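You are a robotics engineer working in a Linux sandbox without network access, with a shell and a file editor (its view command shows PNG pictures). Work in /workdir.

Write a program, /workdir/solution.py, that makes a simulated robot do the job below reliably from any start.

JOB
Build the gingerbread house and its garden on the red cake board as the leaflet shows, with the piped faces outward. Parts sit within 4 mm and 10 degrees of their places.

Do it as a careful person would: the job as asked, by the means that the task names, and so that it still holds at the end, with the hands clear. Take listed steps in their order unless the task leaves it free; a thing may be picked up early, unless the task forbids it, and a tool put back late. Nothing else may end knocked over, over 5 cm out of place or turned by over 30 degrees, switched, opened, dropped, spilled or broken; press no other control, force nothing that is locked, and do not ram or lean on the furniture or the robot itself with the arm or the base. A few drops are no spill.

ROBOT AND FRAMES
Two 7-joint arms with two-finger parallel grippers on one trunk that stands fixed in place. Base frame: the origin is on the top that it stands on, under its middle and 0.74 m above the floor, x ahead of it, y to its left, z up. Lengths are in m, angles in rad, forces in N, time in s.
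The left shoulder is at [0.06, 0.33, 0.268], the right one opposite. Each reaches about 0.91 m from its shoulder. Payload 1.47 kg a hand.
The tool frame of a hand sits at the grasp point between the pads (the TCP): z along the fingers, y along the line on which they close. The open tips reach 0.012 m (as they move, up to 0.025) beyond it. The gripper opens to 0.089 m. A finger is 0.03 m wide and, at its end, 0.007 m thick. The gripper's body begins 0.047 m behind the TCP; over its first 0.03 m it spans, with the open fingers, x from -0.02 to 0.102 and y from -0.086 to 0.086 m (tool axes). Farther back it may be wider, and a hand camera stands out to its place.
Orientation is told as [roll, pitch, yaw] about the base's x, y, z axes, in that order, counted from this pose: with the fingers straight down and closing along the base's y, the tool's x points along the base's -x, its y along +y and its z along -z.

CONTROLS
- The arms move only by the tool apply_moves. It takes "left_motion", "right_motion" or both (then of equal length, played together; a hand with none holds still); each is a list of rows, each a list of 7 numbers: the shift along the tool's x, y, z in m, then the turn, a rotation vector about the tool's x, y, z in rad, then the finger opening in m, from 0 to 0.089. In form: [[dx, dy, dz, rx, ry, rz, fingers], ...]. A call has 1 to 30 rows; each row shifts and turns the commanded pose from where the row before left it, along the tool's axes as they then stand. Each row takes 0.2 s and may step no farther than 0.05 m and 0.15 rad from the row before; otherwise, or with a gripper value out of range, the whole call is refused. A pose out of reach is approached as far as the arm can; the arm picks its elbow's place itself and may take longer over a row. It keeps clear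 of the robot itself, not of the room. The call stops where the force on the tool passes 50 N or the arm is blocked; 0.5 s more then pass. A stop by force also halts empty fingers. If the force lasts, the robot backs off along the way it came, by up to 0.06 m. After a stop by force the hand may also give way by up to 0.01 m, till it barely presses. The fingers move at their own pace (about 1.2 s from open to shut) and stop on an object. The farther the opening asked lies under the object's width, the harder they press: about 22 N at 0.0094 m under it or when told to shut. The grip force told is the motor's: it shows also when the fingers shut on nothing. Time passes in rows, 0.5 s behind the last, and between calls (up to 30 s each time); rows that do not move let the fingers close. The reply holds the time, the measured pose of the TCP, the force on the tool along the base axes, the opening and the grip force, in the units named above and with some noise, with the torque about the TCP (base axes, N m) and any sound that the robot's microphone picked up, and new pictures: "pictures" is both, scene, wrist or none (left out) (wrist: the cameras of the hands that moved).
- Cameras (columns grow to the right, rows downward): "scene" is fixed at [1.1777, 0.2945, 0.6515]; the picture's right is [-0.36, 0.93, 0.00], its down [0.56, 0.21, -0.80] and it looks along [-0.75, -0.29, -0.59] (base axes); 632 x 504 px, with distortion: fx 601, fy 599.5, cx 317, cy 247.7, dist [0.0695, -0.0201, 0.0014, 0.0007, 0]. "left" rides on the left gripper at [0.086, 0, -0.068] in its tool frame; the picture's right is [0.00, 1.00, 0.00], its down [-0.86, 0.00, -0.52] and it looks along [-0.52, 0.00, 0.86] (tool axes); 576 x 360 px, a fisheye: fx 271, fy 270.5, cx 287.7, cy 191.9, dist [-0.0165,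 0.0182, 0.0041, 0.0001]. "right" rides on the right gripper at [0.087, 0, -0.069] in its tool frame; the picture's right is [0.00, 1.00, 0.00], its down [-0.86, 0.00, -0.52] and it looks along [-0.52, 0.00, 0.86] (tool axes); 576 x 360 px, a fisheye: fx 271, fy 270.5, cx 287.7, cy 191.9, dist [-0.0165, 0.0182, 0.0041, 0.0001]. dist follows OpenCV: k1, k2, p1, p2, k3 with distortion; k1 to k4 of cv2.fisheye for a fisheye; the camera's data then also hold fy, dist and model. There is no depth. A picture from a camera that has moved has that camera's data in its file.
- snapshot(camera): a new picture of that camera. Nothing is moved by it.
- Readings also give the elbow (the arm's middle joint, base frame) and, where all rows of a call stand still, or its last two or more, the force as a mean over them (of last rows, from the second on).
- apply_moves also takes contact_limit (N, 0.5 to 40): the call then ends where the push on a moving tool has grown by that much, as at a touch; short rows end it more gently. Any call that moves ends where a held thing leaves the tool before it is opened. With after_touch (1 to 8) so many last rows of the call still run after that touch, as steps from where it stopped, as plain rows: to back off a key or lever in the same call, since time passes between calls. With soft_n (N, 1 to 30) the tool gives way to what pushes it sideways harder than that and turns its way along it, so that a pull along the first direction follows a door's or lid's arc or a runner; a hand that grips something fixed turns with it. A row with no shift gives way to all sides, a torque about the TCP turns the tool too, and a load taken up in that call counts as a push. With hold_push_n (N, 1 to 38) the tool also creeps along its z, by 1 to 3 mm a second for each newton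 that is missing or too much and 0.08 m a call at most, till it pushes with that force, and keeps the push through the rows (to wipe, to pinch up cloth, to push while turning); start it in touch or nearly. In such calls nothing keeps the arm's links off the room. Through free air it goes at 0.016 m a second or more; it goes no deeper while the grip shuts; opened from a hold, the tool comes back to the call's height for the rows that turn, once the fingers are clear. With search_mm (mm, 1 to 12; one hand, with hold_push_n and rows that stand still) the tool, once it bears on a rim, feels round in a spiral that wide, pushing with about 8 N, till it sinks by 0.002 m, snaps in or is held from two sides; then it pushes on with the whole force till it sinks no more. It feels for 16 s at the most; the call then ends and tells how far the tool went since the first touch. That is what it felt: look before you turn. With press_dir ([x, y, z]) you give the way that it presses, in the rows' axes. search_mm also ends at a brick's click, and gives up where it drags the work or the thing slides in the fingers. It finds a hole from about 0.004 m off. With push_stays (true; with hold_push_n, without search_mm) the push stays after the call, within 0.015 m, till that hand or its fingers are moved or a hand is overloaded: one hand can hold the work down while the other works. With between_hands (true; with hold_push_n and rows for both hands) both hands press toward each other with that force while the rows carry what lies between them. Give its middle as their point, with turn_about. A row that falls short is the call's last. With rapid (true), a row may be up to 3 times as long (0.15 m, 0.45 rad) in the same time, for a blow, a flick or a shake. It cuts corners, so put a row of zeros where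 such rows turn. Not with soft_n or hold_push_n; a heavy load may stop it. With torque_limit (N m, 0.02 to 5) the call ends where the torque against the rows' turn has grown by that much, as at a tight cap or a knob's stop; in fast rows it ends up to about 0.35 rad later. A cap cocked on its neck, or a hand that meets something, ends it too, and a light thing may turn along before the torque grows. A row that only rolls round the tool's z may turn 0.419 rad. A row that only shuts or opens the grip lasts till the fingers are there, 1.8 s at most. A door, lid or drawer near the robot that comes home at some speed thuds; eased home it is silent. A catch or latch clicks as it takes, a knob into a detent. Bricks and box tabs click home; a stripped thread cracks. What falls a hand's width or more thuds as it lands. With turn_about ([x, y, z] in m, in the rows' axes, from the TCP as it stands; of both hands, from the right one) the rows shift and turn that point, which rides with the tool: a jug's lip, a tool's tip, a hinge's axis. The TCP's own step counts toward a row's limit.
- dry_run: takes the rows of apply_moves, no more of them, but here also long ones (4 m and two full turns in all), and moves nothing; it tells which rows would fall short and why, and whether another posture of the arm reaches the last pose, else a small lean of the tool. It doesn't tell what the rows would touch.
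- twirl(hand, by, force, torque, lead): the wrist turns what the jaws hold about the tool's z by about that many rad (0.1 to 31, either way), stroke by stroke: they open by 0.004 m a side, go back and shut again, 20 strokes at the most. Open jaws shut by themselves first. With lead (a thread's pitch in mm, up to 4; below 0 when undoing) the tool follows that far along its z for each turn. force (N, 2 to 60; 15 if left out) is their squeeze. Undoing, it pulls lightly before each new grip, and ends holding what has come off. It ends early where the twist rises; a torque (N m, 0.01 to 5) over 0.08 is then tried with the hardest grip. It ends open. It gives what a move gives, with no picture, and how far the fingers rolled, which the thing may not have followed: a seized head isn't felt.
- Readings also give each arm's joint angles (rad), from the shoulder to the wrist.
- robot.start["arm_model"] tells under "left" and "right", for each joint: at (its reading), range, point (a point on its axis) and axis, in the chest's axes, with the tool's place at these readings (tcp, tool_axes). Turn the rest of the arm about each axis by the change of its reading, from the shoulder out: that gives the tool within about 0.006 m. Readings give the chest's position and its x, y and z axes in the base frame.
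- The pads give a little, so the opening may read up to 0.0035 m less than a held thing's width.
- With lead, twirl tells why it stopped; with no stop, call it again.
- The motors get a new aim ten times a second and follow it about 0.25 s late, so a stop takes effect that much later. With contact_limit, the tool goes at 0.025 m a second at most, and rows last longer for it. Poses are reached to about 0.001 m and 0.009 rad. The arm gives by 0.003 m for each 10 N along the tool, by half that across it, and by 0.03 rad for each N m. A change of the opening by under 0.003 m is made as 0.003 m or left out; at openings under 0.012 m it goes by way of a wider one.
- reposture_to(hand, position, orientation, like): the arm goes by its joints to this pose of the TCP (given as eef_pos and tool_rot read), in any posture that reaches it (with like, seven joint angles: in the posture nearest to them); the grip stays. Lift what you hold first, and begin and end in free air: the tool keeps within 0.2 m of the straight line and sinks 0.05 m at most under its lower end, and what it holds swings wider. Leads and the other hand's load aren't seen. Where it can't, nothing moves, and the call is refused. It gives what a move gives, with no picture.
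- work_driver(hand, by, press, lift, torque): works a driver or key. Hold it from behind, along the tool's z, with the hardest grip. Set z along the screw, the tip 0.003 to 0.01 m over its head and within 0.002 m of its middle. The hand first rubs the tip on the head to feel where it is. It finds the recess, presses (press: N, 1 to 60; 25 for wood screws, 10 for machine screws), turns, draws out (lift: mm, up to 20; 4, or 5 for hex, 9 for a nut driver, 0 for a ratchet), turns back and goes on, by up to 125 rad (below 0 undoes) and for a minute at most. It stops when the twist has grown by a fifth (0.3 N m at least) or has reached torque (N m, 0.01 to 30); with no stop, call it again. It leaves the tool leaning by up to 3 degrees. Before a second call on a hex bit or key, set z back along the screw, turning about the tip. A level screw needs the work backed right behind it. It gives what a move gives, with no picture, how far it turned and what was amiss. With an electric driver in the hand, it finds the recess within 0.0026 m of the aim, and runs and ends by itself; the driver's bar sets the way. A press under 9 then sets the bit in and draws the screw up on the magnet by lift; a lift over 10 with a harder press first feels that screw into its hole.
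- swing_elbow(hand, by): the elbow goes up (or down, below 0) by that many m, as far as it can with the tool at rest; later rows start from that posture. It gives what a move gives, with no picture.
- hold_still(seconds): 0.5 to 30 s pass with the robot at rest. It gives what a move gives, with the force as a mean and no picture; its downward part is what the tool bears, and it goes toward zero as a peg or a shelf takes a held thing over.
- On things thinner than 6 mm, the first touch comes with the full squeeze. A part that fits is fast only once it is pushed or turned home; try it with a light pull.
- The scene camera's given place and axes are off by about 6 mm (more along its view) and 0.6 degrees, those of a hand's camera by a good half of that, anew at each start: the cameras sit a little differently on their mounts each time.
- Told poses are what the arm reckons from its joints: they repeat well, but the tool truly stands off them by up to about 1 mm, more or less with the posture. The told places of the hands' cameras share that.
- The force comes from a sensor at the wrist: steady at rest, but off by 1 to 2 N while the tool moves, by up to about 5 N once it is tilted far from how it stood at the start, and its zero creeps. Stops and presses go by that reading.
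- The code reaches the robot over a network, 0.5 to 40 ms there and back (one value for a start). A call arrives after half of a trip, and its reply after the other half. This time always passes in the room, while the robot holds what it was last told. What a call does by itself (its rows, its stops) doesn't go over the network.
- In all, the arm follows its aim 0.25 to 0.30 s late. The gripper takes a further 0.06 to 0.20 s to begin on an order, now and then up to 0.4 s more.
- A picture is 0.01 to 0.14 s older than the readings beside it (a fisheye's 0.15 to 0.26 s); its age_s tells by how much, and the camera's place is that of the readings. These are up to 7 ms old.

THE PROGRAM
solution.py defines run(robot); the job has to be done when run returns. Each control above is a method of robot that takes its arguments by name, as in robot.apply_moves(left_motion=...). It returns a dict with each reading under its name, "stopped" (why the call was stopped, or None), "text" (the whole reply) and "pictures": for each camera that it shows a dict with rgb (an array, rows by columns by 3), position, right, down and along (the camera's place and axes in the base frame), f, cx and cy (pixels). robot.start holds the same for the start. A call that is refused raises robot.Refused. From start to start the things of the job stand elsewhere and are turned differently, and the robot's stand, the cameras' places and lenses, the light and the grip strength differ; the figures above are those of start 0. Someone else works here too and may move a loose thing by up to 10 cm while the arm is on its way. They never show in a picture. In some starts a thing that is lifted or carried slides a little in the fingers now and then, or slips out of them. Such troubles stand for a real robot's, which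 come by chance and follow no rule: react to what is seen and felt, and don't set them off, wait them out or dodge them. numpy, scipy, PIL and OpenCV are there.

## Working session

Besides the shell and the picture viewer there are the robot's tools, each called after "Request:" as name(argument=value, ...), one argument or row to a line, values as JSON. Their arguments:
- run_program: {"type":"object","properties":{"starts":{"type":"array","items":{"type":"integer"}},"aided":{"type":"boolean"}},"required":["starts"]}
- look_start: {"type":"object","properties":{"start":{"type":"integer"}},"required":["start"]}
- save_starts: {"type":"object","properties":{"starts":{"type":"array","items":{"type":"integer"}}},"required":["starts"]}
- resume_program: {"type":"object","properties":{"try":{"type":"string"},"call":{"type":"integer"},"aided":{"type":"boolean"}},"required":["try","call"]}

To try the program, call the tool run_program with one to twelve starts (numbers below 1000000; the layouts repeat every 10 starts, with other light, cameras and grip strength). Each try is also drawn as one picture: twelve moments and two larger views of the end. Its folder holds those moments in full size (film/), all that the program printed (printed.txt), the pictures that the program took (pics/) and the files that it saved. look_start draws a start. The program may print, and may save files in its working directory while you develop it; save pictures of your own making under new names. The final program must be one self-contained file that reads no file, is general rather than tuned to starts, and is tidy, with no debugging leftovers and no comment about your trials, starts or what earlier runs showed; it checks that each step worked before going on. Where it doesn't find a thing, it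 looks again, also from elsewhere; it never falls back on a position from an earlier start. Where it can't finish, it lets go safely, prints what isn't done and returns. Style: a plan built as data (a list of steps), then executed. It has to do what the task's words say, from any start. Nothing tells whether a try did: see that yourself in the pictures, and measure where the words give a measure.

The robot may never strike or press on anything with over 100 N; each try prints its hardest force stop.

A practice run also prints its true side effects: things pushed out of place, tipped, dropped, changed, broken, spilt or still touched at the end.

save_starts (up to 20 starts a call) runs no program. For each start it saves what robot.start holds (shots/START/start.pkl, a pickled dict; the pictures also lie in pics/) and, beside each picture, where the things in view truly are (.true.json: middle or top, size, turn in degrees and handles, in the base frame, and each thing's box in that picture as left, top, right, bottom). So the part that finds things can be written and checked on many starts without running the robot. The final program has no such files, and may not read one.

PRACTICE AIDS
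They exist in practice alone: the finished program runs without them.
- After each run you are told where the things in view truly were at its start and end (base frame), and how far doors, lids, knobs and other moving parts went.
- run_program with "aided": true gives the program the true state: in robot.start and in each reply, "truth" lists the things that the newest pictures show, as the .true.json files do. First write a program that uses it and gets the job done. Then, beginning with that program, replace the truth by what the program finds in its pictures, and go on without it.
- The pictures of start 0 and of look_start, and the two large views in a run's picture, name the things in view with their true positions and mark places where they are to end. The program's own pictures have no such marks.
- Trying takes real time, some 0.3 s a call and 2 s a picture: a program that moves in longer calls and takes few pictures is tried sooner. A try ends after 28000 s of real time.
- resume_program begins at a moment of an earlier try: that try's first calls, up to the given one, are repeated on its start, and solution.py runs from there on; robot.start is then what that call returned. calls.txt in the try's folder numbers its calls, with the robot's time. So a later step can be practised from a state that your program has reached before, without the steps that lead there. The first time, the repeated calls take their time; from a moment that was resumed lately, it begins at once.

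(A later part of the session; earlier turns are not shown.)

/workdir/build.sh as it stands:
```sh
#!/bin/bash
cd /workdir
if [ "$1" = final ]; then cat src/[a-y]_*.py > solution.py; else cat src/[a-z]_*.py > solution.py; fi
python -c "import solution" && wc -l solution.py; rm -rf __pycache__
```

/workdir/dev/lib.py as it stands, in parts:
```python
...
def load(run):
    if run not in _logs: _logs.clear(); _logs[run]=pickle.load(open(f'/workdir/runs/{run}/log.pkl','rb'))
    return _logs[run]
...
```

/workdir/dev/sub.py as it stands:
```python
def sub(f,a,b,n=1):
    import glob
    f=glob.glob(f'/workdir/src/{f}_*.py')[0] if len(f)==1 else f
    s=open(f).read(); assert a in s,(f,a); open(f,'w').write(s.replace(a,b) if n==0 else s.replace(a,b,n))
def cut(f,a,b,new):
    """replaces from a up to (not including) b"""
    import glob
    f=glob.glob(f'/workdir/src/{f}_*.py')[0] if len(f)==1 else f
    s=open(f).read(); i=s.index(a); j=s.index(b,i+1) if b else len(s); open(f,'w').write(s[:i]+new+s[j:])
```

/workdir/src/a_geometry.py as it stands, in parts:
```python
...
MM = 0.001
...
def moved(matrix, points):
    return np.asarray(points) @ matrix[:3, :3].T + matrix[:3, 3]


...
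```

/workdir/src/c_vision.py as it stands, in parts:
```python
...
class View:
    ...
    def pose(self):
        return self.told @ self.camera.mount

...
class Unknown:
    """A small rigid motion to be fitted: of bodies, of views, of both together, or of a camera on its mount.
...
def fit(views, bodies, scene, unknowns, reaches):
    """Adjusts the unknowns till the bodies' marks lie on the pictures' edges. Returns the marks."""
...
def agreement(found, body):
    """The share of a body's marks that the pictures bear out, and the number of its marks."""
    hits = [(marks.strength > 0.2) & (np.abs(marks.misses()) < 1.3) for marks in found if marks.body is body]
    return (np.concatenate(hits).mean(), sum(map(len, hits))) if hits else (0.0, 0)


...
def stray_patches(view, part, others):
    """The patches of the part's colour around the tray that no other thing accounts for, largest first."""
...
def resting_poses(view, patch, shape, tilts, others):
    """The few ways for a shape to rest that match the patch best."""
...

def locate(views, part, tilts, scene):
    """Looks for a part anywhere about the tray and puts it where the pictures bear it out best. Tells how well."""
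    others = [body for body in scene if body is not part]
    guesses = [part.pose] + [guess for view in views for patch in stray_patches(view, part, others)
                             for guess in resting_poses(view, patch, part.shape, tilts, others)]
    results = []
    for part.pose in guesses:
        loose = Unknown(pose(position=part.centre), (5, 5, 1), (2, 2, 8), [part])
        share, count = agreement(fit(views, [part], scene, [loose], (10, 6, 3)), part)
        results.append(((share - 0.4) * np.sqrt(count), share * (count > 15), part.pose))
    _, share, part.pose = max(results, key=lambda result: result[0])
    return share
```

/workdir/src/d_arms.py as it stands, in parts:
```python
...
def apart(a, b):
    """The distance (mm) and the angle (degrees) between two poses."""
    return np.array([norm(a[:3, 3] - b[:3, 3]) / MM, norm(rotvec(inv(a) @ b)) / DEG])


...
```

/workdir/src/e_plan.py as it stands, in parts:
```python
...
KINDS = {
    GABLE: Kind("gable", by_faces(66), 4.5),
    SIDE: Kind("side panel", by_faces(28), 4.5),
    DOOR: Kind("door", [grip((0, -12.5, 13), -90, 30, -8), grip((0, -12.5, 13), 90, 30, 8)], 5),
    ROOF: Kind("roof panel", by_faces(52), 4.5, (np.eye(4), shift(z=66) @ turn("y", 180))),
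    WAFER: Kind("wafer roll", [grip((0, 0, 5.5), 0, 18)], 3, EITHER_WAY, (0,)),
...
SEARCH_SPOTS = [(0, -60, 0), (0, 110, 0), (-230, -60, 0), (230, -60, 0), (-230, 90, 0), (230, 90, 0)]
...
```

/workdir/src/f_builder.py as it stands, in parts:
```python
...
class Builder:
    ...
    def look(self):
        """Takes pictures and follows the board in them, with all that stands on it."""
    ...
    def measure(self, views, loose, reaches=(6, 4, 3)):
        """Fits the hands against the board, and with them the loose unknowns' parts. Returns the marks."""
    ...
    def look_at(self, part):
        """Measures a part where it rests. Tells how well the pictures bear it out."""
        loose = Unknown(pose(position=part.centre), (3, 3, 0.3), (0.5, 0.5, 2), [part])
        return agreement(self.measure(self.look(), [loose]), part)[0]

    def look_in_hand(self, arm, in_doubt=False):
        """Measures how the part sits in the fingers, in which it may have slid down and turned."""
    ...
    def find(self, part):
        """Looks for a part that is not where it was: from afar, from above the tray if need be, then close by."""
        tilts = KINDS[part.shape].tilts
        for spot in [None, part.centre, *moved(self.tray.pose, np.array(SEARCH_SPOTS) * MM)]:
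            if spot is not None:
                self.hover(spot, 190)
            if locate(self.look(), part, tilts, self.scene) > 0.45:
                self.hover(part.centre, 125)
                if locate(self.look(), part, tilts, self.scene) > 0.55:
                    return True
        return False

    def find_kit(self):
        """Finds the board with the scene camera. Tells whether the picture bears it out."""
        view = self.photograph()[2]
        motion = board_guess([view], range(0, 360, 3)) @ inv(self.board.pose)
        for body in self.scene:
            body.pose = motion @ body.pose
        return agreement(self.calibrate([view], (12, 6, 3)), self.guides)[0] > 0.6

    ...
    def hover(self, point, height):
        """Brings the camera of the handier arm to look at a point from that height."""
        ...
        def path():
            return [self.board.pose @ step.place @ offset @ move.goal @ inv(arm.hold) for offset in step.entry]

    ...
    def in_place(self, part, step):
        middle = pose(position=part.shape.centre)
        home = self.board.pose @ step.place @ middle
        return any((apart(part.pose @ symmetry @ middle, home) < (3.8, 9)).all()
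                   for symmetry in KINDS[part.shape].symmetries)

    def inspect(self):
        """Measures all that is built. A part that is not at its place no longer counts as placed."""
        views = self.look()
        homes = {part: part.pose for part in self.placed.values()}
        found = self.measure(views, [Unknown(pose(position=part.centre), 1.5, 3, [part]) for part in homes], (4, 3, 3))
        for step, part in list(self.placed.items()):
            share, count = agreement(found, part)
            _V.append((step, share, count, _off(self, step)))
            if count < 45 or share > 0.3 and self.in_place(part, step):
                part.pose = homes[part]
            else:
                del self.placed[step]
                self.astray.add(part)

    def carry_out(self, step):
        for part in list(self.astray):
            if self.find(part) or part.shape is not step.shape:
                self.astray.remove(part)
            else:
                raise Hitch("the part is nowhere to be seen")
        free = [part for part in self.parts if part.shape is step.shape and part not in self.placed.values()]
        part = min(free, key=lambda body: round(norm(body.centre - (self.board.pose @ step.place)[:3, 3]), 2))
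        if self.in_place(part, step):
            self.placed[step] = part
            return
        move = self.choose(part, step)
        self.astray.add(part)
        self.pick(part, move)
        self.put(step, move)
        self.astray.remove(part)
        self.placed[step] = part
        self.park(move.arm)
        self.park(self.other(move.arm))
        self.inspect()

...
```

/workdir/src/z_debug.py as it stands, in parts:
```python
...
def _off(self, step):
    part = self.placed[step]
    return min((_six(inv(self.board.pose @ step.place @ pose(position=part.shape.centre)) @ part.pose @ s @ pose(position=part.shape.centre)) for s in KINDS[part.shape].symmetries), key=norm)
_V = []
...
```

```bash
cd /workdir/dev; cat > r2.py <<'EOF'
import pickle,numpy as np,collections
np.set_printoptions(precision=2,suppress=True,linewidth=170)
R=pickle.load(open('/tmp/b2.pkl','rb'))
for m in ('seat0','seat1'):
  for k in ('forked tree','pointed tree'):
    v=[r for r in R if r[0]==m and r[1]==k]; print(m,k,len(v),np.sort([r[3] for r in v]).round(1)[-14:], [r[2] for r in v if r[3]>2])
print('honest: worst')
v=[r for r in R if r[0]=='ins0']; print(len(v))
for r in v:
    if r[6]>=30 and (r[7]>3 or r[8]>7 or r[5]<.42): print(r[1],r[2],np.array(r[3:]))
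print('7 mm off')
G=collections.defaultdict(list)
for r in R:
    if r[0][:3]=='ins' and r[6]>=30: G[r[1],r[0]].append(r[3:])
for k in dict.fromkeys(k for k,_ in G):
    a=np.array(G[k,'ins0']); b=np.array(G.get((k,'ins1'),[[0]*6]))
    print('%-18s'%k[:18],'ok firm',np.percentile(a[:,0],(0,10,50)),'loose',np.percentile(a[:,2],(0,10,50)),'| off firm',np.percentile(b[:,0],(50,100)),'loose',np.percentile(b[:,2],(0,50,100)),'mm',np.percentile(b[:,4],(0,50,100)).round(1))
EOF
python r2.py
```

```text
seat0 forked tree 20 [0.1 0.1 0.1 0.1 0.1 0.1 0.2 0.3 0.3 0.3 0.4 0.9 1.3 1.5] []
seat0 pointed tree 18 [0.1 0.1 0.1 0.1 0.1 0.1 0.1 0.1 0.1 0.1 0.1 1.2 1.6 2. ] []
seat1 forked tree 20 [1.9 2.1 2.3 2.4 2.5 3.  3.2 3.4 3.5 3.7 5.4 5.4 6.9 8.4] ['18/30:228', '18/31:259', '18/32:212', '18/32:234', '18/33:250', '18/34:260', '18/34:283', '18/35:239', '18/38:262', '18/43:242', '21/35:258', '21/46:224', '21/46:260']
seat1 pointed tree 18 [1.4 1.5 1.5 1.5 1.6 1.7 1.9 1.9 1.9 1.9 2.  2.4 2.5 2.8] ['18/32:282', '21/35:332', '21/46:330']
honest: worst
1607
left side panel 18/30:87 [ 0.72 53.    0.95 58.    3.07  2.94]
left side panel 18/30:107 [ 0.62 50.    0.91 46.    3.23  1.84]
left side panel 18/30:127 [ 0.73 48.    0.96 46.    3.15  1.69]
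left roof panel 18/30:168 [  0.76 141.     0.81 139.     3.24   2.66]
back gable 18/30:236 [ 0.56 73.    0.58 83.    2.77  7.39]
back gable 18/30:331 [ 0.64 72.    0.51 85.    3.28  4.49]
back gable 18/30:351 [ 0.57 72.    0.6  82.    2.67  7.13]
door 18/34:134 [ 0.47 87.    0.77 69.    2.73  9.25]
right forked tree 18/34:290 [  0. 178.   0. 178.   0.   0.]
left side panel 18/38:96 [ 0.61 54.    0.9  48.    3.36  1.7 ]
back gable 18/38:177 [ 0.77 79.    0.77 77.    3.08  0.67]
wafer roll on the ridge 18/38:197 [ 0.57 83.    0.66 85.    4.57  1.16]
back gable 18/38:217 [ 0.74 78.    0.84 76.    3.04  0.83]
back gable 18/38:327 [ 0.73 74.    0.81 67.    3.03  2.12]
door 18/43:141 [ 0.71 87.    0.73 64.    3.96  2.22]
back gable 18/43:228 [ 0.55 67.    0.56 71.    3.33  3.87]
back gable 18/43:309 [ 0.55 65.    0.71 68.    3.24  4.84]
back gable 18/43:387 [ 0.51 67.    0.59 73.    3.11  5.58]
door 18/43:387 [ 0.64 70.    0.67 66.    3.66  1.25]
back gable 18/43:406 [ 0.57 65.    0.51 73.    3.39  4.19]
door 18/43:406 [ 0.61 69.    0.75 65.    3.95  1.2 ]
7 mm off
front gable        ok firm [0.67 0.79 0.85] loose [0.72 0.79 0.84] | off firm [0.44 0.54] loose [0.73 0.79 0.86] mm [6.6 6.8 7.4]
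back gable         ok firm [0.51 0.58 0.79] loose [0.44 0.6  0.8 ] | off firm [0.22 0.31] loose [0.85 0.87 0.9 ] mm [5.9 6.1 6.9]
left side panel    ok firm [0.48 0.6  0.72] loose [0.75 0.79 0.93] | off firm [0.38 0.43] loose [0.54 0.71 0.83] mm [1.9 4.1 4.6]
right side panel   ok firm [0.67 0.74 0.81] loose [0.59 0.66 0.81] | off firm [0.42 0.54] loose [0.82 0.86 0.9 ] mm [4.5 5.3 6. ]
door               ok firm [0.47 0.68 0.78] loose [0.61 0.7  0.79] | off firm [0.4  0.58] loose [0.35 0.73 0.88] mm [1.8 3.8 5.4]
right roof panel   ok firm [0.9  0.92 0.95] loose [0.89 0.92 0.95] | off firm [0.43 0.62] loose [0.65 0.67 0.95] mm [3.6 4.2 7.2]
left roof panel    ok firm [0.41 0.56 0.72] loose [0.43 0.51 0.73] | off firm [0.34 0.47] loose [0.61 0.78 0.88] mm [4.2 4.7 5.8]
wafer roll on the  ok firm [0.57 0.71 0.78] loose [0.66 0.71 0.78] | off firm [0.34 0.64] loose [0.7  0.75 0.84] mm [4.1 5.4 6. ]
left forked tree   ok firm [0.77 0.81 0.86] loose [0.78 0.84 0.9 ] | off firm [0.35 0.51] loose [0.37 0.7  0.89] mm [1.2 5.1 6.7]
right forked tree  ok firm [0.   0.65 0.82] loose [0.   0.76 0.87] | off firm [0.25 0.54] loose [0.   0.82 0.91] mm [0.  6.3 7. ]
left pointed tree  ok firm [0.79 0.87 0.91] loose [0.8  0.86 0.92] | off firm [0.43 0.51] loose [0.53 0.67 0.8 ] mm [1.9 3.9 6.2]
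right pointed tree ok firm [0.75 0.8  0.87] loose [0.76 0.78 0.85] | off firm [0.31 0.33] loose [0.76 0.79 0.83] mm [5.1 5.9 6.1]
left fence         ok firm [0.76 0.8  0.86] loose [0.79 0.82 0.88] | off firm [0.36 0.49] loose [0.53 0.7  0.87] mm [1.7 6.3 7.1]
right fence        ok firm [0.69 0.74 0.88] loose [0.68 0.74 0.87] | off firm [0.35 0.48] loose [0.47 0.78 0.89] mm [3.1 5.5 6.6]
back left drop     ok firm [0.7  0.73 0.8 ] loose [0.75 0.77 0.82] | off firm [0.46 0.52] loose [0.74 0.8  0.93] mm [5.5 6.1 6.8]
back right drop    ok firm [0.73 0.77 0.82] loose [0.79 0.82 0.86] | off firm [0.41 0.6 ] loose [0.69 0.81 0.87] mm [5.2 6.  6.1]
front left drop    ok firm [0.72 0.75 0.8 ] loose [0.76 0.78 0.83] | off firm [0.46 0.52] loose [0.75 0.83 0.85] mm [5.7 5.9 6.5]
front right drop   ok firm [0.68 0.69 0.81] loose [0.66 0.72 0.82] | off firm [0.14 0.28] loose [0.7  0.83 0.94] mm [5.4 6.4 7. ]
```

```bash
cd /workdir/dev; cat > /tmp/ed.py <<'EOF'
from sub import *
cut('c','def locate(',None,'''def locate(views, part, tilts, scene):
    """Looks for a part where it was last, else anywhere about the tray, and puts it where the pictures
    bear it out best. Tells how well they do."""
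    def trial(guess):
        part.pose = guess
        loose = Unknown(pose(position=part.centre), (5, 5, 1), (2, 2, 8), [part])
        share, count = agreement(fit(views, [part], scene, [loose], (10, 6, 3)), part)
        return (share - 0.4) * np.sqrt(count), share * (count > 15), part.pose

    results = [trial(part.pose)]
    if results[0][1] < 0.65:
        others = [body for body in scene if body is not part]
        results += [trial(guess) for view in views for patch in stray_patches(view, part, others)
                    for guess in resting_poses(view, patch, part.shape, tilts, others)]
    _, share, part.pose = max(results, key=lambda result: result[0])
    return share

''')
cut('f','        tilts = KINDS[part.shape].tilts','    def find_kit','''        tilts, last_seen = KINDS[part.shape].tilts, part.pose
        for spot in [None, part.centre, *moved(self.tray.pose, np.array(SEARCH_SPOTS) * MM)]:
            if spot is not None:
                self.hover(spot, 190)
            if locate(self.look(), part, tilts, self.scene) > 0.45:
                self.hover(part.centre, 125)
                if locate(self.look(), part, tilts, self.scene) > 0.55:
                    return True
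            part.pose = last_seen
        return False

''')
sub('f','''            self.look()
            if seated and apart(entry[-1], path()[-1])[0] < 2:''','''            if KINDS[part.shape].brittle:  # a lightly held part may ride up in the fingers unfelt
                self.look_in_hand(arm, in_doubt=True)
            else:
                self.look()
            if seated and apart(entry[-1], path()[-1])[0] < 3:''')
sub('f','(3.8, 9)','(3.8, 10)')
cut('f','        found = self.measure(views, [Unknown(pose(position=part.centre), 1.5','    def carry_out','''        found = self.measure(views, [Unknown(pose(position=part.centre), 0.15, 0.2, [part]) for part in homes], (3, 3))
        plainly_there = [part for part in homes if agreement(found, part)[0] > 0.55]
        found = self.measure(views, [Unknown(pose(position=part.centre), 1.5, 3, [part]) for part in homes], (4, 3, 3))
        for step, part in list(self.placed.items()):
            share, count = agreement(found, part)
            _V.append((step, share, count, _off(self, step)))
            if part in plainly_there or count < 45 or share > 0.3 and self.in_place(part, step):
                part.pose = homes[part]
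            else:
                del self.placed[step]
                self.astray.add(part)

''')
EOF
PYTHONPATH=. python /tmp/ed.py; cd ..; ./build.sh; tail -c 200 src/c_vision.py; head -3 src/d_arms.py
```

```text
1458 solution.py
ches(view, part, others)
                    for guess in resting_poses(view, patch, part.shape, tilts, others)]
    _, share, part.pose = max(results, key=lambda result: result[0])
    return share

# ---------------------------------------------------------------- the hands

UPPER_ARM, FOREARM, WRIST_OFFSET = 0.298, 0.351, 0.076
```

Request:
run_program(
  starts=[34,36,37,40,44,47],
  aided=true,
)

```text
start 34: the program ran to its end; ended at 824 s after 460 calls; force stops 0; side effects: none; picture: runs/022_start34/film.png
truly, at the start (base frame, m): red cake board middle [0.462, 0.085, 0.02], turned 45.0 degrees; gingerbread gable middle [0.222, -0.007, 0.058], turned 45.0 degrees; gingerbread gable middle [0.553, 0.326, 0.058], turned 45.0 degrees; gingerbread roof panel middle [0.268, -0.053, 0.043], turned 45.0 degrees; gingerbread roof panel middle [0.599, 0.28, 0.043], turned 45.0 degrees; gingerbread side panel middle [0.335, -0.077, 0.036], turned 45.0 degrees; gingerbread side panel middle [0.624, 0.213, 0.036], turned 45.0 degrees; chocolate door middle [0.193, -0.127, 0.033], turned 45.0 degrees; forked tree biscuit middle [0.264, -0.148, 0.043], turned 45.0 degrees; pointed tree biscuit middle [0.317, -0.187, 0.052], turned 45.0 degrees; gingerbread fence middle [0.384, -0.12, 0.026], turned 45.0 degrees; forked tree biscuit middle [0.695, 0.284, 0.043], turned 45.0 degrees; pointed tree biscuit middle [0.734, 0.231, 0.052], turned 45.0 degrees; gingerbread fence middle [0.667, 0.164, 0.026],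 turned 45.0 degrees; wafer roll middle [0.579, -0.031, 0.019], turned -45.0 degrees; yellow fruit drop middle [0.437, -0.159, 0.021], turned 45.0 degrees
truly, at the end (base frame, m): red cake board middle [0.462, 0.085, 0.02], turned 45.0 degrees; gingerbread gable middle [0.462, 0.085, 0.07], turned 45.0 degrees; gingerbread gable middle [0.401, 0.145, 0.07], turned -135.0 degrees; gingerbread roof panel middle [0.408, 0.093, 0.099], turned -45.0 degrees; gingerbread roof panel middle [0.455, 0.138, 0.099], turned 135.0 degrees; gingerbread side panel middle [0.399, 0.082, 0.048], turned -45.0 degrees; gingerbread side panel middle [0.464, 0.149, 0.048], turned 135.0 degrees; chocolate door middle [0.468, 0.079, 0.045], turned 45.0 degrees; forked tree biscuit middle [0.362, 0.044, 0.055], turned 45.0 degrees; pointed tree biscuit middle [0.362, 0.044, 0.064], turned -45.0 degrees; gingerbread fence middle [0.459, -0.038, 0.038], turned 45.0 degrees; forked tree biscuit middle [0.502, 0.187, 0.055], turned 45.0 degrees; pointed tree biscuit middle [0.502, 0.187, 0.064], turned -45.0 degrees; gingerbread fence middle [0.585, 0.089, 0.038], turned 45.0 degrees; wafer roll middle [0.432, 0.115, 0.126], turned 45.0 degrees; yellow fruit drop middle [0.477, 0.033, 0.033], turned 46.0 degrees
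The house and its garden are built.
real 1136 cpu 104

start 36: the program ran to its end; ended at 862 s after 477 calls; force stops 0; side effects: none; picture: runs/022_start36/film.png
truly, at the start (base frame, m): red cake board middle [0.451, 0.049, 0.02], turned 45.0 degrees; gingerbread gable middle [0.211, -0.044, 0.058], turned 45.0 degrees; gingerbread gable middle [0.541, 0.291, 0.058], turned 45.0 degrees; gingerbread roof panel middle [0.258, -0.09, 0.043], turned 45.0 degrees; gingerbread roof panel middle [0.587, 0.245, 0.043], turned 45.0 degrees; gingerbread side panel middle [0.325, -0.114, 0.036], turned 45.0 degrees; gingerbread side panel middle [0.613, 0.178, 0.036], turned 45.0 degrees; chocolate door middle [0.184, -0.165, 0.033], turned 45.0 degrees; forked tree biscuit middle [0.255, -0.185, 0.043], turned 45.0 degrees; pointed tree biscuit middle [0.308, -0.224, 0.052], turned 45.0 degrees; gingerbread fence middle [0.375, -0.156, 0.026], turned 45.0 degrees; forked tree biscuit middle [0.683, 0.249, 0.043], turned 45.0 degrees; pointed tree biscuit middle [0.722, 0.197, 0.052], turned 45.0 degrees; gingerbread fence middle [0.655, 0.129, 0.026], turned 45.0 degrees; wafer roll middle [0.569, -0.066, 0.019], turned -45.0 degrees; yellow fruit drop middle [0.428, -0.195, 0.021], turned 45.0 degrees
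truly, at the end (base frame, m): red cake board middle [0.451, 0.049, 0.02], turned 45.0 degrees; gingerbread gable middle [0.451, 0.05, 0.07], turned 46.0 degrees; gingerbread gable middle [0.39, 0.109, 0.07], turned -135.0 degrees; gingerbread roof panel middle [0.399, 0.055, 0.099], turned -44.0 degrees; gingerbread roof panel middle [0.443, 0.103, 0.098], turned 136.0 degrees; gingerbread side panel middle [0.389, 0.046, 0.048], turned -45.0 degrees; gingerbread side panel middle [0.453, 0.112, 0.048], turned 136.0 degrees; chocolate door middle [0.456, 0.044, 0.045], turned 46.0 degrees; forked tree biscuit middle [0.351, 0.007, 0.055], turned 45.0 degrees; pointed tree biscuit middle [0.351, 0.007, 0.064], turned -44.0 degrees; gingerbread fence middle [0.448, -0.074, 0.038], turned 45.0 degrees; forked tree biscuit middle [0.491, 0.15, 0.055], turned 46.0 degrees; pointed tree biscuit middle [0.491, 0.15, 0.064], turned -44.0 degrees; gingerbread fence middle [0.574, 0.054, 0.038], turned 46.0 degrees; wafer roll middle [0.422, 0.078, 0.126], turned -134.0 degrees; yellow fruit drop middle [0.466, -0.003, 0.033], turned 45.0 degrees
The house and its garden are built.
real 1222 cpu 104

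start 37: the program ran to its end; ended at 956 s after 518 calls; force stops 0; side effects: none; picture: runs/022_start37/film.png
truly, at the start (base frame, m): red cake board middle [0.391, 0.023, 0.02], turned 43.0 degrees; gingerbread gable middle [0.148, -0.06, 0.058], turned 43.0 degrees; gingerbread gable middle [0.491, 0.26, 0.058], turned 43.0 degrees; gingerbread roof panel middle [0.192, -0.108, 0.043], turned 43.0 degrees; gingerbread roof panel middle [0.536, 0.213, 0.043], turned 43.0 degrees; gingerbread side panel middle [0.259, -0.135, 0.036], turned 43.0 degrees; gingerbread side panel middle [0.558, 0.145, 0.036], turned 43.0 degrees; chocolate door middle [0.115, -0.179, 0.033], turned 43.0 degrees; forked tree biscuit middle [0.185, -0.203, 0.043], turned 43.0 degrees; pointed tree biscuit middle [0.237, -0.244, 0.052], turned 43.0 degrees; gingerbread fence middle [0.307, -0.179, 0.026], turned 43.0 degrees; forked tree biscuit middle [0.631, 0.213, 0.043], turned 43.0 degrees; pointed tree biscuit middle [0.668, 0.159, 0.052], turned 43.0 degrees; gingerbread fence middle [0.599, 0.094, 0.026], turned 43.0 degrees; wafer roll middle [0.504, -0.097, 0.019], turned -47.0 degrees; yellow fruit drop middle [0.358, -0.22, 0.021], turned 43.0 degrees
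truly, at the end (base frame, m): red cake board middle [0.391, 0.023, 0.02], turned 43.0 degrees; gingerbread gable middle [0.392, 0.024, 0.07], turned 43.0 degrees; gingerbread gable middle [0.333, 0.086, 0.07], turned -137.0 degrees; gingerbread roof panel middle [0.34, 0.032, 0.098], turned -47.0 degrees; gingerbread roof panel middle [0.386, 0.077, 0.098], turned 133.0 degrees; gingerbread side panel middle [0.329, 0.023, 0.048], turned -47.0 degrees; gingerbread side panel middle [0.397, 0.086, 0.048], turned 133.0 degrees; chocolate door middle [0.397, 0.018, 0.045], turned 43.0 degrees; forked tree biscuit middle [0.29, -0.014, 0.055], turned 43.0 degrees; pointed tree biscuit middle [0.29, -0.014, 0.064], turned -47.0 degrees; gingerbread fence middle [0.408, -0.127, 0.02], turned 43.0 degrees; forked tree biscuit middle [0.436, 0.123, 0.055], turned 43.0 degrees; pointed tree biscuit middle [0.436, 0.123, 0.064], turned 133.0 degrees; gingerbread fence middle [0.516, 0.023, 0.038], turned 43.0 degrees; wafer roll middle [0.363, 0.054, 0.126], turned -138.0 degrees; yellow fruit drop middle [0.405, -0.03, 0.033], turned 43.0 degrees
AMISS 419 left fence
@ 425 choose
left fence: no hand can bring the part to its place
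@ 434 choose
left fence: no hand can bring the part to its place
@ 443 choose
left fence: no hand can bring the part to its place
@ 452 choose
left fence: no hand can bring the part to its place
Not done: left fence
real 1306 cpu 109

start 40: the program ran to its end; ended at 852 s after 492 calls; force stops 0; side effects: none; picture: runs/022_start40/film.png
truly, at the start (base frame, m): red cake board middle [0.458, 0.094, 0.02], turned 45.0 degrees; gingerbread gable middle [0.217, 0.004, 0.058], turned 45.0 degrees; gingerbread gable middle [0.552, 0.334, 0.058], turned 45.0 degrees; gingerbread roof panel middle [0.262, -0.042, 0.043], turned 45.0 degrees; gingerbread roof panel middle [0.597, 0.288, 0.043], turned 45.0 degrees; gingerbread side panel middle [0.329, -0.067, 0.036], turned 45.0 degrees; gingerbread side panel middle [0.621, 0.22, 0.036], turned 45.0 degrees; chocolate door middle [0.187, -0.116, 0.033], turned 45.0 degrees; forked tree biscuit middle [0.258, -0.137, 0.043], turned 45.0 degrees; pointed tree biscuit middle [0.311, -0.177, 0.052], turned 45.0 degrees; gingerbread fence middle [0.378, -0.11, 0.026], turned 45.0 degrees; forked tree biscuit middle [0.693, 0.29, 0.043], turned 45.0 degrees; pointed tree biscuit middle [0.731, 0.237, 0.052], turned 45.0 degrees; gingerbread fence middle [0.663, 0.17, 0.026], turned 45.0 degrees; wafer roll middle [0.573, -0.023, 0.019], turned -45.0 degrees; yellow fruit drop middle [0.431, -0.149, 0.021], turned 45.0 degrees
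truly, at the end (base frame, m): red cake board middle [0.458, 0.094, 0.02], turned 45.0 degrees; gingerbread gable middle [0.458, 0.094, 0.07], turned 45.0 degrees; gingerbread gable middle [0.398, 0.156, 0.07], turned -135.0 degrees; gingerbread roof panel middle [0.405, 0.102, 0.099], turned -45.0 degrees; gingerbread roof panel middle [0.451, 0.147, 0.098], turned 135.0 degrees; gingerbread side panel middle [0.395, 0.092, 0.048], turned -46.0 degrees; gingerbread side panel middle [0.462, 0.158, 0.048], turned 134.0 degrees; chocolate door middle [0.464, 0.088, 0.045], turned 45.0 degrees; forked tree biscuit middle [0.357, 0.054, 0.055], turned 44.0 degrees; pointed tree biscuit middle [0.356, 0.054, 0.064], turned -46.0 degrees; gingerbread fence middle [0.454, -0.029, 0.038], turned 45.0 degrees; forked tree biscuit middle [0.499, 0.195, 0.055], turned 45.0 degrees; pointed tree biscuit middle [0.499, 0.195, 0.064], turned -46.0 degrees; gingerbread fence middle [0.582, 0.097, 0.038], turned 44.0 degrees; wafer roll middle [0.429, 0.124, 0.126], turned -135.0 degrees; yellow fruit drop middle [0.472, 0.04, 0.033], turned 45.0 degrees
@ 433 pick
front left drop: the part is not where it was
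The house and its garden are built.
real 1171 cpu 108

start 44: the program ran to its end; ended at 832 s after 485 calls; force stops 0; side effects: none; picture: runs/022_start44/film.png
truly, at the start (base frame, m): red cake board middle [0.462, 0.085, 0.02], turned 45.0 degrees; gingerbread gable middle [0.222, -0.007, 0.058], turned 45.0 degrees; gingerbread gable middle [0.553, 0.326, 0.058], turned 45.0 degrees; gingerbread roof panel middle [0.268, -0.053, 0.043], turned 45.0 degrees; gingerbread roof panel middle [0.599, 0.28, 0.043], turned 45.0 degrees; gingerbread side panel middle [0.335, -0.077, 0.036], turned 45.0 degrees; gingerbread side panel middle [0.624, 0.213, 0.036], turned 45.0 degrees; chocolate door middle [0.193, -0.127, 0.033], turned 45.0 degrees; forked tree biscuit middle [0.264, -0.148, 0.043], turned 45.0 degrees; pointed tree biscuit middle [0.317, -0.187, 0.052], turned 45.0 degrees; gingerbread fence middle [0.384, -0.12, 0.026], turned 45.0 degrees; forked tree biscuit middle [0.695, 0.284, 0.043], turned 45.0 degrees; pointed tree biscuit middle [0.734, 0.231, 0.052], turned 45.0 degrees; gingerbread fence middle [0.667, 0.164, 0.026], turned 45.0 degrees; wafer roll middle [0.579, -0.031, 0.019], turned -45.0 degrees; yellow fruit drop middle [0.437, -0.159, 0.021], turned 45.0 degrees
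truly, at the end (base frame, m): red cake board middle [0.462, 0.085, 0.02], turned 45.0 degrees; gingerbread gable middle [0.462, 0.085, 0.07], turned 46.0 degrees; gingerbread gable middle [0.401, 0.145, 0.07], turned -135.0 degrees; gingerbread roof panel middle [0.41, 0.091, 0.099], turned -45.0 degrees; gingerbread roof panel middle [0.454, 0.138, 0.099], turned 135.0 degrees; gingerbread side panel middle [0.4, 0.082, 0.048], turned -45.0 degrees; gingerbread side panel middle [0.464, 0.148, 0.048], turned 135.0 degrees; chocolate door middle [0.467, 0.079, 0.045], turned 46.0 degrees; forked tree biscuit middle [0.361, 0.044, 0.055], turned 45.0 degrees; pointed tree biscuit middle [0.362, 0.044, 0.064], turned -45.0 degrees; gingerbread fence middle [0.459, -0.039, 0.038], turned 45.0 degrees; forked tree biscuit middle [0.502, 0.186, 0.055], turned 45.0 degrees; pointed tree biscuit middle [0.503, 0.186, 0.064], turned -45.0 degrees; gingerbread fence middle [0.586, 0.088, 0.038], turned 45.0 degrees; wafer roll middle [0.432, 0.114, 0.126], turned -136.0 degrees; yellow fruit drop middle [0.477, 0.032, 0.033], turned 46.0 degrees
The house and its garden are built.
real 1192 cpu 104

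start 47: the program ran to its end; ended at 863 s after 459 calls; force stops 0; side effects: none; picture: runs/022_start47/film.png
truly, at the start (base frame, m): red cake board middle [0.391, 0.023, 0.02], turned 43.0 degrees; gingerbread gable middle [0.148, -0.06, 0.058], turned 43.0 degrees; gingerbread gable middle [0.491, 0.26, 0.058], turned 43.0 degrees; gingerbread roof panel middle [0.192, -0.108, 0.043], turned 43.0 degrees; gingerbread roof panel middle [0.536, 0.213, 0.043], turned 43.0 degrees; gingerbread side panel middle [0.259, -0.135, 0.036], turned 43.0 degrees; gingerbread side panel middle [0.558, 0.145, 0.036], turned 43.0 degrees; chocolate door middle [0.115, -0.179, 0.033], turned 43.0 degrees; forked tree biscuit middle [0.185, -0.203, 0.043], turned 43.0 degrees; pointed tree biscuit middle [0.237, -0.244, 0.052], turned 43.0 degrees; gingerbread fence middle [0.307, -0.179, 0.026], turned 43.0 degrees; forked tree biscuit middle [0.631, 0.213, 0.043], turned 43.0 degrees; pointed tree biscuit middle [0.668, 0.159, 0.052], turned 43.0 degrees; gingerbread fence middle [0.599, 0.094, 0.026], turned 43.0 degrees; wafer roll middle [0.504, -0.097, 0.019], turned -47.0 degrees; yellow fruit drop middle [0.358, -0.22, 0.021], turned 43.0 degrees
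truly, at the end (base frame, m): red cake board middle [0.391, 0.023, 0.02], turned 43.0 degrees; gingerbread gable middle [0.391, 0.024, 0.07], turned 43.0 degrees; gingerbread gable middle [0.334, 0.085, 0.07], turned -137.0 degrees; gingerbread roof panel middle [0.34, 0.032, 0.099], turned -47.0 degrees; gingerbread roof panel middle [0.387, 0.076, 0.099], turned 133.0 degrees; gingerbread side panel middle [0.328, 0.023, 0.048], turned -47.0 degrees; gingerbread side panel middle [0.397, 0.086, 0.048], turned 133.0 degrees; chocolate door middle [0.396, 0.018, 0.045], turned 43.0 degrees; forked tree biscuit middle [0.29, -0.014, 0.055], turned 43.0 degrees; pointed tree biscuit middle [0.29, -0.014, 0.064], turned -47.0 degrees; gingerbread fence middle [0.384, -0.1, 0.038], turned 43.0 degrees; forked tree biscuit middle [0.436, 0.122, 0.055], turned 43.0 degrees; pointed tree biscuit middle [0.436, 0.122, 0.064], turned 133.0 degrees; gingerbread fence middle [0.515, 0.023, 0.038], turned 43.0 degrees; wafer roll middle [0.362, 0.055, 0.126], turned 45.0 degrees; yellow fruit drop middle [0.405, -0.03, 0.033], turned 43.0 degrees
The house and its garden are built.
real 1233 cpu 107
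```

```bash
cd /workdir; W=190 ./lg 022_start37 "STEP left fence" "STEP right fence" | grep -v INSPECT; grep -E 'STEP|AMISS|FOUND' runs/022_start37/log.txt | tail -18; grep INSPECT runs/022_start37/log.txt | grep -o 'fen:.*' 
```

```text
[352 672.4] STEP left fence
[353 672.4] move right [ -0. 0. 31.8 127.3 127.3 0. ] [0. 0. 0. 0. 0. 0.]
[354 682.9] r 30 [-199.5 -93.2 81. ] F [ 0.4 -0.3 -0. ] w 73.5 0.0 
[355 683.7] r 1 [-200.3 -89.4 79.2] F [ 0.2 -0.5 0.2] w 73.5 0.1 
[356 684.5] r 1 c3 [-200. -89.7 78.1] F [ 0.3 -0.6 0.5] w 73.5 0.2 
[357 685.2] fit 0.4 s [-0.3 -0.1 -0.2] [ 0. -0.2 0.2] [-0.1 0.2 0.1] [-0.4 -0.3 -0. -0.1 -0.2 0.2] | white:0.79/458,0.79/317,0.96/605 fence:0.71/38,0.99/81,0.86/49
[358 688.3] r 9 c3 [-200.7 -89.8 41.1] F [ 0.2 -0.2 -0. ] w 73.5 0.0 
[359 689.5] r 1 [-200.5 -89.8 41.5] F [ 0.1 -0.1 1. ] w 58.1 5.7 
[360 690.3] r 1 [-200.5 -89.8 41.5] F [ 0.2 -0.2 1.1] w 58.1 5.7 
[361 691.5] r 3 [-200. -90. 55.6] F [ 0.1 -0.1 0.1] w 58.1 5.7 
[362 694.6] r 8 [-90.5 -85. 91.5] F [ 0.1 -0.1 0.2] w 58.1 5.5 
[364 697.2] r 5 c3 [-90.4 -85.4 68.9] F [ 0.4 -0.5 0.3] w 58.1 5.3 
[365 698.8] fit 0.4 s [-0.3 -0.1 -0.2] [ 0.2 -0.2 0.2] [-0. 0.4 0.1] [-0.3 0.2 -0.2 0. -0. 0. ] | white:0.80/444,0.65/325,0.96/572 fence:0.93/29,0.82/77,0.23/22
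[365 698.8] wide [-2.2 0.1 2. 0. 0.9 0. ] 0.79/133
[366 701.6] r 7 c4 [-90.3 -81.3 61.1] F [ 0. -0.1 -0. ] w 58.1 5.1 TOUCH row 7 
[367 702.8] r 3 [-89.9 -81.3 61.1] F [ 0. -0.1 2.5] w 58.1 6.1 
[368 703.9] r 3 c4 [-90.6 -81.7 60. ] F [-0.2 -0.6 0.1] w 58.1 6.2 TOUCH row 3 
[369 705.1] r 3 [-90.1 -81.9 59.5] F [-1.7 -0.8 4.9] w 58.1 6.6 
[370 706.4] r 2 c4 [-90.6 -82.3 58.2] F [ 0.2 -0.8 -0.1] w 58.1 5.5 TOUCH row 2 
[371 707.5] r 3 [-91. -81.6 57.3] F [-0.2 -1.1 2.6] w 58.1 5.9 
[372 708.3] r 1 c4 [-91.1 -81.9 57. ] F [-0.1 -1.4 4.8] w 58.1 6.1 
[374 711.0] r 1 [-91.1 -81.8 57. ] F [ 0.3 -0.4 -0. ] w 64.4 0.1 
[375 711.8] r 1 [-91.1 -81.8 57.1] F [ 0.3 -0.4 -0. ] w 64.4 0.0 
[376 713.8] r 7 [-91.9 -81.3 90.9] F [ 0.1 -0.5 -0.3] w 64.4 0.0 
[377 720.6] r 30 [-186.5 -191.8 147. ] F [-0.4 0.2 0.6] w 88.6 0.1 
[378 721.3] r 1 [-190.2 -194.9 150.1] F [-0.6 -0. 0.8] w 88.6 0.0 
[379 722.3] repos r 0 [-190.2 -194.9 149.9] F [-0.6 0.1 0.4] w 88.6 0.1 
[380 723.1] fit 0.9 s [-0.2 -0.6 0.3] [ 0.3 -0.2 -0. ] [-0.2 0.1 0.1] [-0. 0. -0. -0. 0. 0.1] | white:0.83/441,0.93/420,0.95/575 gable:0.90/21,0.93/58,0.79/29
[380 723.1] fit 1.3 s [-0.1 -0. -0.4] [-0. 0. -0.1] [ 0.1 0. -0. ] [-0.2 0.8 -0.5 -0.8 -0.2 0.1] | white:0.84/436,0.93/428,0.96/567 gable:0.85/20,0.93/58,0.83/29
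[380 723.1] PLACED left fence
[380 723.1] STEP right fence
[419 788.9] STEP left fence
[420 792.3] locate 2.2 s 0.8 [ -91.2 -106. 23.8 104. 0.1 -0.2]
[421 800.9] r 28 [-917.5 -377.2 198.6] F [-0.2 -0.8 -0.3] w 88.9 0.0 
[422 802.1] swing r 0 [-917.9 -377. 198.9] F [ 0. -0.6 -0.3] w 88.9 0.0 
[423 803.7] repos r 0 [-917.8 -376.5 198.7] F [-0. -0.6 0.3] w 88.9 0.1 
[424 807.4] l 15 [ -91.1 -122.6 124.4] F [ 0.7 -0.5 -0. ] w 88.9 0.0 
[425 808.1] locate 0.1 s 0.8974358974358975 [ -90.2 -107. 25.1 106.9 -0.6 0.5]
[425 808.1] FOUND fence [ -90.2 -107. 25.1 106.9 -0.6 0.5]
[425 808.1] HITCH in choose no hand can bring the part to its place
[426 809.3] l 1 [ -92.1 -122.2 124.5] F [ 0.9 -0.3 -0.3] w 88.9 0.0 
[427 810.1] l 1 [ -92.1 -122.2 124.6] F [ 1. -0.1 -0.4] w 88.9 0.0 
[428 812.1] l 7 [ -92.1 -122. 164.8] F [ 0.8 -0.2 -0.5] w 88.9 0.1 
[429 815.8] l 15 [249. 49.9 169.1] F [ 0.6 -0.7 -0.3] w 88.9 0.1 
[430 816.5] r 1 [-918.3 -377. 198.5] F [-0. -0.6 0.2] w 88.9 0.1 
[431 817.3] r 1 [-918.2 -377.1 198.5] F [-0.2 -0.6 0.4] w 88.9 0.0 
[432 819.3] r 7 [-918.1 -377.4 238.8] F [-0.3 -0.3 -0.4] w 88.9 0.0 
[433 825.8] r 29 [-191.2 -194.4 150.8] F [-1. 0.7 1. ] w 88.9 0.0 
[434 827.8] repos r 0 [-191.1 -194.6 150.8] F [-0.9 0.2 1.2] w 88.9 0.0 
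[434 827.8] STEP left fence
[434 827.8] HITCH in choose no hand can bring the part to its place
[435 828.7] r 1 [-191.1 -194.7 151. ] F [-1.1 0.2 1.3] w 88.9 0.1 
[436 829.5] r 1 [-191.1 -194.7 151. ] F [-1.1 0.2 1.3] w 88.9 0.0 
[437 831.5] r 7 [-200.1 -206.2 187.9] F [-0.5 0.3 0.9] w 88.9 0.1 
[438 832.6] r 3 [-191.3 -194. 149.2] F [-0.4 0.7 0.7] w 88.9 0.0 
[439 833.4] repos r 0 [-191.3 -194. 149.5] F [-0.6 0.4 0.8] w 88.9 0.1 
[440 834.2] l 1 [249.2 49.8 169.2] F [ 0.7 -0.4 -0.2] w 88.9 0.0 
[441 835.0] l 1 [249.2 49.8 169.2] F [ 0.6 -0.4 -0.2] w 88.9 0.1 
[442 837.0] l 7 [265. 50.8 206.4] F [ 0.8 -0.7 -0.2] w 88.9 0.1 
[443 838.2] l 3 [249.1 50.1 169.9] F [ 1. -0.7 -0.1] w 88.9 0.0 
[443 838.2] STEP left fence
[443 838.2] HITCH in choose no hand can bring the part to its place
[444 839.1] r 1 [-191.3 -194.2 149.5] F [-0.5 0.5 0.8] w 88.9 0.1 
[445 839.9] r 1 [-191.2 -194.1 149.5] F [-0.5 0.5 0.9] w 88.9 0.0 
[446 841.9] r 7 [-200.9 -205.8 186.4] F [-0.4 0.4 0.9] w 88.9 0.0 
[447 843.0] r 3 [-191.3 -194.7 149.2] F [-0.5 0.2 0.8] w 88.9 0.0 
[448 843.8] repos r 0 [-191.2 -194.9 149.6] F [-0.6 0.1 0.8] w 88.9 0.1 
[449 844.6] l 1 [249.2 50.2 169.8] F [ 1. -0.7 -0.4] w 88.9 0.1 
[450 845.4] l 1 [249.2 50.2 169.8] F [ 0.9 -0.5 -0.5] w 88.9 0.0 
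[451 847.4] l 7 [263.8 51. 206.6] F [ 0.7 -0.3 -0.4] w 88.9 0.0 
[452 848.6] l 3 [248.4 50.4 170.3] F [ 0.6 -0.3 0.3] w 88.9 0.0 
[452 848.6] STEP left fence
[452 848.6] HITCH in choose no hand can bring the part to its place
[453 849.5] r 1 [-191.2 -194.9 149.6] F [-0.5 0.2 0.7] w 88.9 0.0 
[454 850.3] r 1 [-191.2 -194.9 149.6] F [-0.4 0.1 0.7] w 88.9 0.1 
[455 852.4] r 7 [-200.5 -206.9 186. ] F [-0.9 0.4 0.4] w 88.9 0.0 
[456 853.6] r 3 [-191.1 -194.3 149.8] F [-0.6 0.1 0.9] w 88.9 0.1 
[457 854.4] repos r 0 [-191.2 -194.5 150.1] F [-0.6 -0. 0.9] w 88.9 0.1 
[458 855.2] l 1 [248.7 50.6 170.4] F [ 0.9 -0.5 0.1] w 88.9 0.0 
[459 856.0] l 1 [248.7 50.6 170.4] F [ 0.7 -0.5 -0. ] w 88.9 0.1 
[460 858.0] l 7 [263.7 52.1 207.4] F [ 0.9 -0.7 -0.2] w 88.9 0.1 
[461 859.1] l 3 [248.9 50.1 170.9] F [ 0.9 -0.5 -0. ] w 88.9 0.0 
[461 859.1] STEP back right drop
[462 859.1] move left [ 0. -0. 32.5 127.3 -127.3 -0. ] [0. 0. 0. 0. 0. 0.]
[463 864.2] l 15 [ 189.3 -154.8 70.3] F [ 0.9 -0.7 -0.4] w 32.9 0.1 
[464 865.0] l 1 c3 [ 189.3 -154.5 70.3] F [ 0.9 -0.3 0. ] w 32.9 0.0 
[465 865.8] BOARD [-1. 0.55 0. -0. 0. 1.03] (np.float64(0.8928987194412107), 859)
[465 865.8] fit 0.4 s [ 0.1 -0. -0.1] [ 0. -0.1 -0.1] [-0.1 0.3 0.2] [-0.1 0.9 -0.1 0.1 -0. 0.1] | white:0.95/264,0.94/429,0.67/166 purpl:0.94/34,1.00/34,0.55/11
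[466 868.4] l 7 c3 [ 190.5 -154.9 42.1] F [ 0.7 -0.5 0.2] w 32.9 0.0 
[467 869.6] l 1 [ 190.5 -154.9 42.3] F [ 0.9 -0.5 0.2] w 19.6 7.5 
[468 870.4] l 1 [ 190.5 -154.9 42.3] F [ 0.7 -0.5 0.2] w 19.6 7.6 
[469 871.5] l 3 [ 190.6 -155.3 56.5] F [ 1.1 -0.5 -0.1] w 19.6 7.6 
[470 875.1] l 14 [ 27. -48.4 116.7] F [ 0.9 -0.7 -0.3] w 19.6 7.6 
[472 878.8] l 10 c3 [ 26.5 -47.6 69.5] F [ 0.9 -0.3 -0.2] w 19.6 7.6 
[473 879.6] fit 0.4 s [ 0.1 -0.1 0.4] [ 0.3 0. -0. ] [0. 0.4 0.1] [ 0. -0.1 0. 0. -0. -0. ] | white:0.93/357,0.95/412,0.94/333 purpl:0.79/29,0.76/17,0.50/8
[473 879.6] wide [ 1.1 -0. -0.9 0. -2.1 -0. ] 0.58/55
[474 882.2] l 6 c4 [ 26.6 -48.3 54.3] F [ 1.3 -0.2 0.9] w 19.6 7.2 
[476 884.4] l 1 [ 26.4 -48.6 54.2] F [ 1. -0.7 0.2] w 25.5 0.1 
[477 885.2] l 1 [ 26.4 -48.6 54.2] F [ 1.3 -0.7 0.1] w 25.5 0.0 
[478 886.8] l 5 [ 25.9 -48.8 82.2] F [ 1. -0.4 -0.4] w 25.5 0.0 
[479 890.9] l 16 [249. 50. 169.8] F [ 1.1 -1. 0.2] w 88.9 0.1 
[480 891.6] fit 1.0 s [-0.1 -0.6 0.2] [ 0.3 -0.4 -0. ] [-0.3 0.2 0.2] [-0. 0. -0. -0. 0. 0.] | white:0.82/375,0.94/415,0.92/524 gable:0.95/21,0.88/58,0.83/29
[480 891.6] fit 1.6 s [-0.1 0. -0.3] [-0. -0. -0.1] [ 0. 0.1 -0.1] [-0.1 0.6 -0.4 -0.8 -0.1 0.1] | white:0.83/371,0.94/407,0.92/526 gable:0.95/21,0.90/58,0.83/29
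[480 891.6] PLACED back right drop
[480 891.6] STEP front left drop
[481 891.6] move right [ 0. -0. 32.5 127.3 -127.3 -0. ] [0. 0. 0. 0. 0. 0.]
[482 898.6] r 7 [-249.8 -154.7 70.8] F [ 0.1 -0.5 0.4] w 33.3 0.0 
[483 899.4] r 1 c3 [-250.6 -154.1 70.9] F [-0.1 -0.7 0.4] w 33.3 0.1 
[484 900.2] fit 0.4 s [-0.2 -0.3 -0.3] [ 0.3 -0.1 0.1] [-0.2 0.2 0.1] [-0.8 0. -0.1 0.1 0. -0.1] | white:0.82/374,0.90/300,0.93/525 purpl:0.91/34,0.85/34,1.00/16
[485 903.0] r 7 c3 [-251.3 -153.6 41.3] F [-0.1 -0.6 0.5] w 33.3 0.0 
[486 904.1] r 1 [-251. -153.8 41.3] F [-0.2 -0.6 -0.2] w 19.6 6.5 
[487 904.9] r 1 [-251. -153.9 41.3] F [-0.2 -0.5 -0.2] w 19.6 6.4 
[488 906.1] r 3 [-250.6 -154.2 54.9] F [ 0.2 -0.7 0.1] w 19.6 6.9 
[489 909.7] r 14 [-26.7 -87.3 89.8] F [ 0.1 -0.8 0.1] w 19.6 6.9 
[491 912.4] r 5 c3 [-26.9 -88.7 68.7] F [ 0.2 -0.7 -0. ] w 19.6 7.0 
[492 913.2] fit 0.5 s [-0.5 -0.3 -0.1] [ 0.3 -0.1 0.2] [-0.6 0.4 0.4] [-0.1 0. -0.1 0. -0. -0. ] | white:0.81/357,0.95/273,0.92/367 purpl:0.17/6,0.92/26,0.00/0
[492 913.2] wide [-0.8 0. 0.6 -0. -0.9 0. ] 0.79/34
[493 915.8] r 6 c4 [-27.3 -87.7 53.4] F [-0.2 -0.5 0.3] w 19.6 6.5 
[495 917.8] r 1 [-27.5 -87.7 53.5] F [-0.3 -0.6 0.3] w 25.5 0.0 
[496 918.6] r 1 [-27.5 -87.7 53.5] F [-0.1 -0.6 0.3] w 25.5 0.1 
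[497 920.2] r 5 [-27.5 -87.7 82.8] F [-0.1 -0.4 0.3] w 25.5 0.1 
[498 922.3] r 7 [-190. -195. 149.2] F [-0.8 0.2 0.7] w 88.9 0.0 
[499 923.1] fit 1.0 s [-0.1 -0.7 0.2] [ 0.1 -0.4 0.2] [-0.3 0. 0.2] [-0. 0. -0. -0. 0. 0.] | white:0.81/354,0.94/392,0.91/500 gable:0.95/21,0.88/58,0.86/28
[499 923.1] fit 1.5 s [-0.1 -0. -0.4] [ 0. -0. -0.1] [ 0.1 0.1 -0.1] [-0.1 0.7 -0.4 -0.9 -0.3 0.1] | white:0.82/348,0.94/385,0.91/502 gable:0.95/21,0.88/57,0.83/29
[499 923.1] PLACED front left drop
[499 923.1] STEP front right drop
[500 923.1] move left [ 0.4 -0.4 34.6 159.8 -66.2 21. ] [0. 0. 0. 0. 0. 0.]
[501 929.5] l 9 [ 245.9 -149.5 72. ] F [ 0.9 -0.7 -0. ] w 33.3 0.0 
[502 930.2] l 1 c3 [ 245.4 -149.3 71.5] F [ 1. -0.2 -0.1] w 33.3 0.1 
[503 931.0] fit 0.2 s [ 0.1 -0.1 -0.3] [ 0.1 -0.2 0. ] [-0.2 0.1 0.2] [-0.1 0.4 -0. 0. -0.2 0.1] | white:0.00/0,0.95/392,0.92/356 yello:0.97/34,1.00/34,0.00/0
[504 933.4] l 7 c3 [ 250.6 -154.7 44.8] F [ 0.9 -0. -0.4] w 33.3 0.1 
[505 934.6] l 1 [ 250.6 -154.3 43.7] F [ 0.9 -0.6 -0. ] w 19.2 6.8 
[506 935.4] l 1 [ 250.6 -154.3 43.7] F [ 0.9 -0.6 -0.1] w 19.2 6.7 
[507 936.6] l 3 [ 250.7 -153.8 57. ] F [ 0.6 -0.4 -0.6] w 19.2 6.4 
[508 940.5] l 15 [ 27.5 -87.2 116.4] F [ 1.3 0.3 -0.3] w 19.2 7.0 
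[510 944.1] l 10 c3 [ 26.9 -89.1 69.9] F [ 0.9 -0.7 -0.4] w 19.2 6.3 
[511 944.9] fit 0.4 s [ 0.1 -0.2 0.4] [0.2 0.1 0.1] [-0.1 0.2 0.1] [-0. 0. -0. -0. 0. -0.] | white:0.89/186,0.93/377,0.92/219 yello:0.95/22,0.46/13,1.00/5
[511 944.9] wide [-1.3 0. 0.6 -0. 2.5 -0. ] 0.73/41
[512 947.7] l 6 c4 [ 26.9 -88.5 55.9] F [ 1.2 -0.8 0.2] w 19.2 7.2 TOUCH row 6 
[514 949.9] l 1 [ 27.1 -88.6 55.8] F [ 0.7 -0.6 -0.3] w 25.5 0.1 
[515 950.7] l 1 [ 27.1 -88.6 55.9] F [ 0.9 -0.7 -0.1] w 25.5 0.1 
[516 952.3] l 5 [ 21.7 -83.3 83.4] F [ 1.1 -0.4 -0.3] w 25.5 0.1 
[517 955.0] l 9 [249.4 49.5 170.5] F [ 1.1 -1. -0.1] w 88.9 0.1 
[518 955.8] fit 1.0 s [-0.1 -0.7 0.3] [ 0.2 -0.4 0.2] [-0.2 0.1 0.1] [-0. 0. -0. -0. -0. 0.] | white:0.81/335,0.94/377,0.91/478 gable:0.86/21,0.86/58,0.82/28
[518 955.8] fit 1.6 s [-0.1 -0. -0.4] [ 0. 0. -0.1] [ 0. 0. -0.1] [-0. 0.9 -0.5 -1.1 -0.3 0.1] | white:0.84/329,0.93/369,0.91/481 gable:0.90/20,0.84/57,0.83/29
[518 955.8] PLACED front right drop
[165  350.8] STEP left roof panel
[185  389.5] STEP wafer roll on the ridge
[204  427.3] STEP left forked tree
[239  492.8] STEP right forked tree
[274  545.4] STEP left pointed tree
[311  612.4] STEP right pointed tree
[352  672.4] STEP left fence
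[380  723.1] STEP right fence
[399  755.7] STEP back left drop
[419  788.9] AMISS left fence 0.26666666666666666 165 [ 0.2 -3.2 -1.8  6.4 -0.1 -2.7]
[419  788.9] STEP left fence
[425  808.1]   FOUND fence [ -90.2 -107.    25.1  106.9   -0.6    0.5]
[434  827.8] STEP left fence
[443  838.2] STEP left fence
[452  848.6] STEP left fence
[461  859.1] STEP back right drop
[480  891.6] STEP front left drop
[499  923.1] STEP front right drop
fen:0.31/163/3.8/9
fen:0.31/166/3.7/9 fen:0.88/103/1.9/1
fen:0.27/165/3.7/7 fen:0.85/104/2.0/1 yel:0.88/80/0.9/2
fen:0.88/104/1.8/1 yel:0.81/80/0.9/2 pur:0.89/82/0.9/1
fen:0.89/103/1.8/1 yel:0.86/80/0.8/2 pur:0.90/82/0.8/1 pur:0.88/81/0.3/2
fen:0.86/102/1.8/1 yel:0.88/80/0.7/2 pur:0.91/81/0.8/1 pur:0.90/81/0.2/2 yel:0.86/77/0.9/2
```

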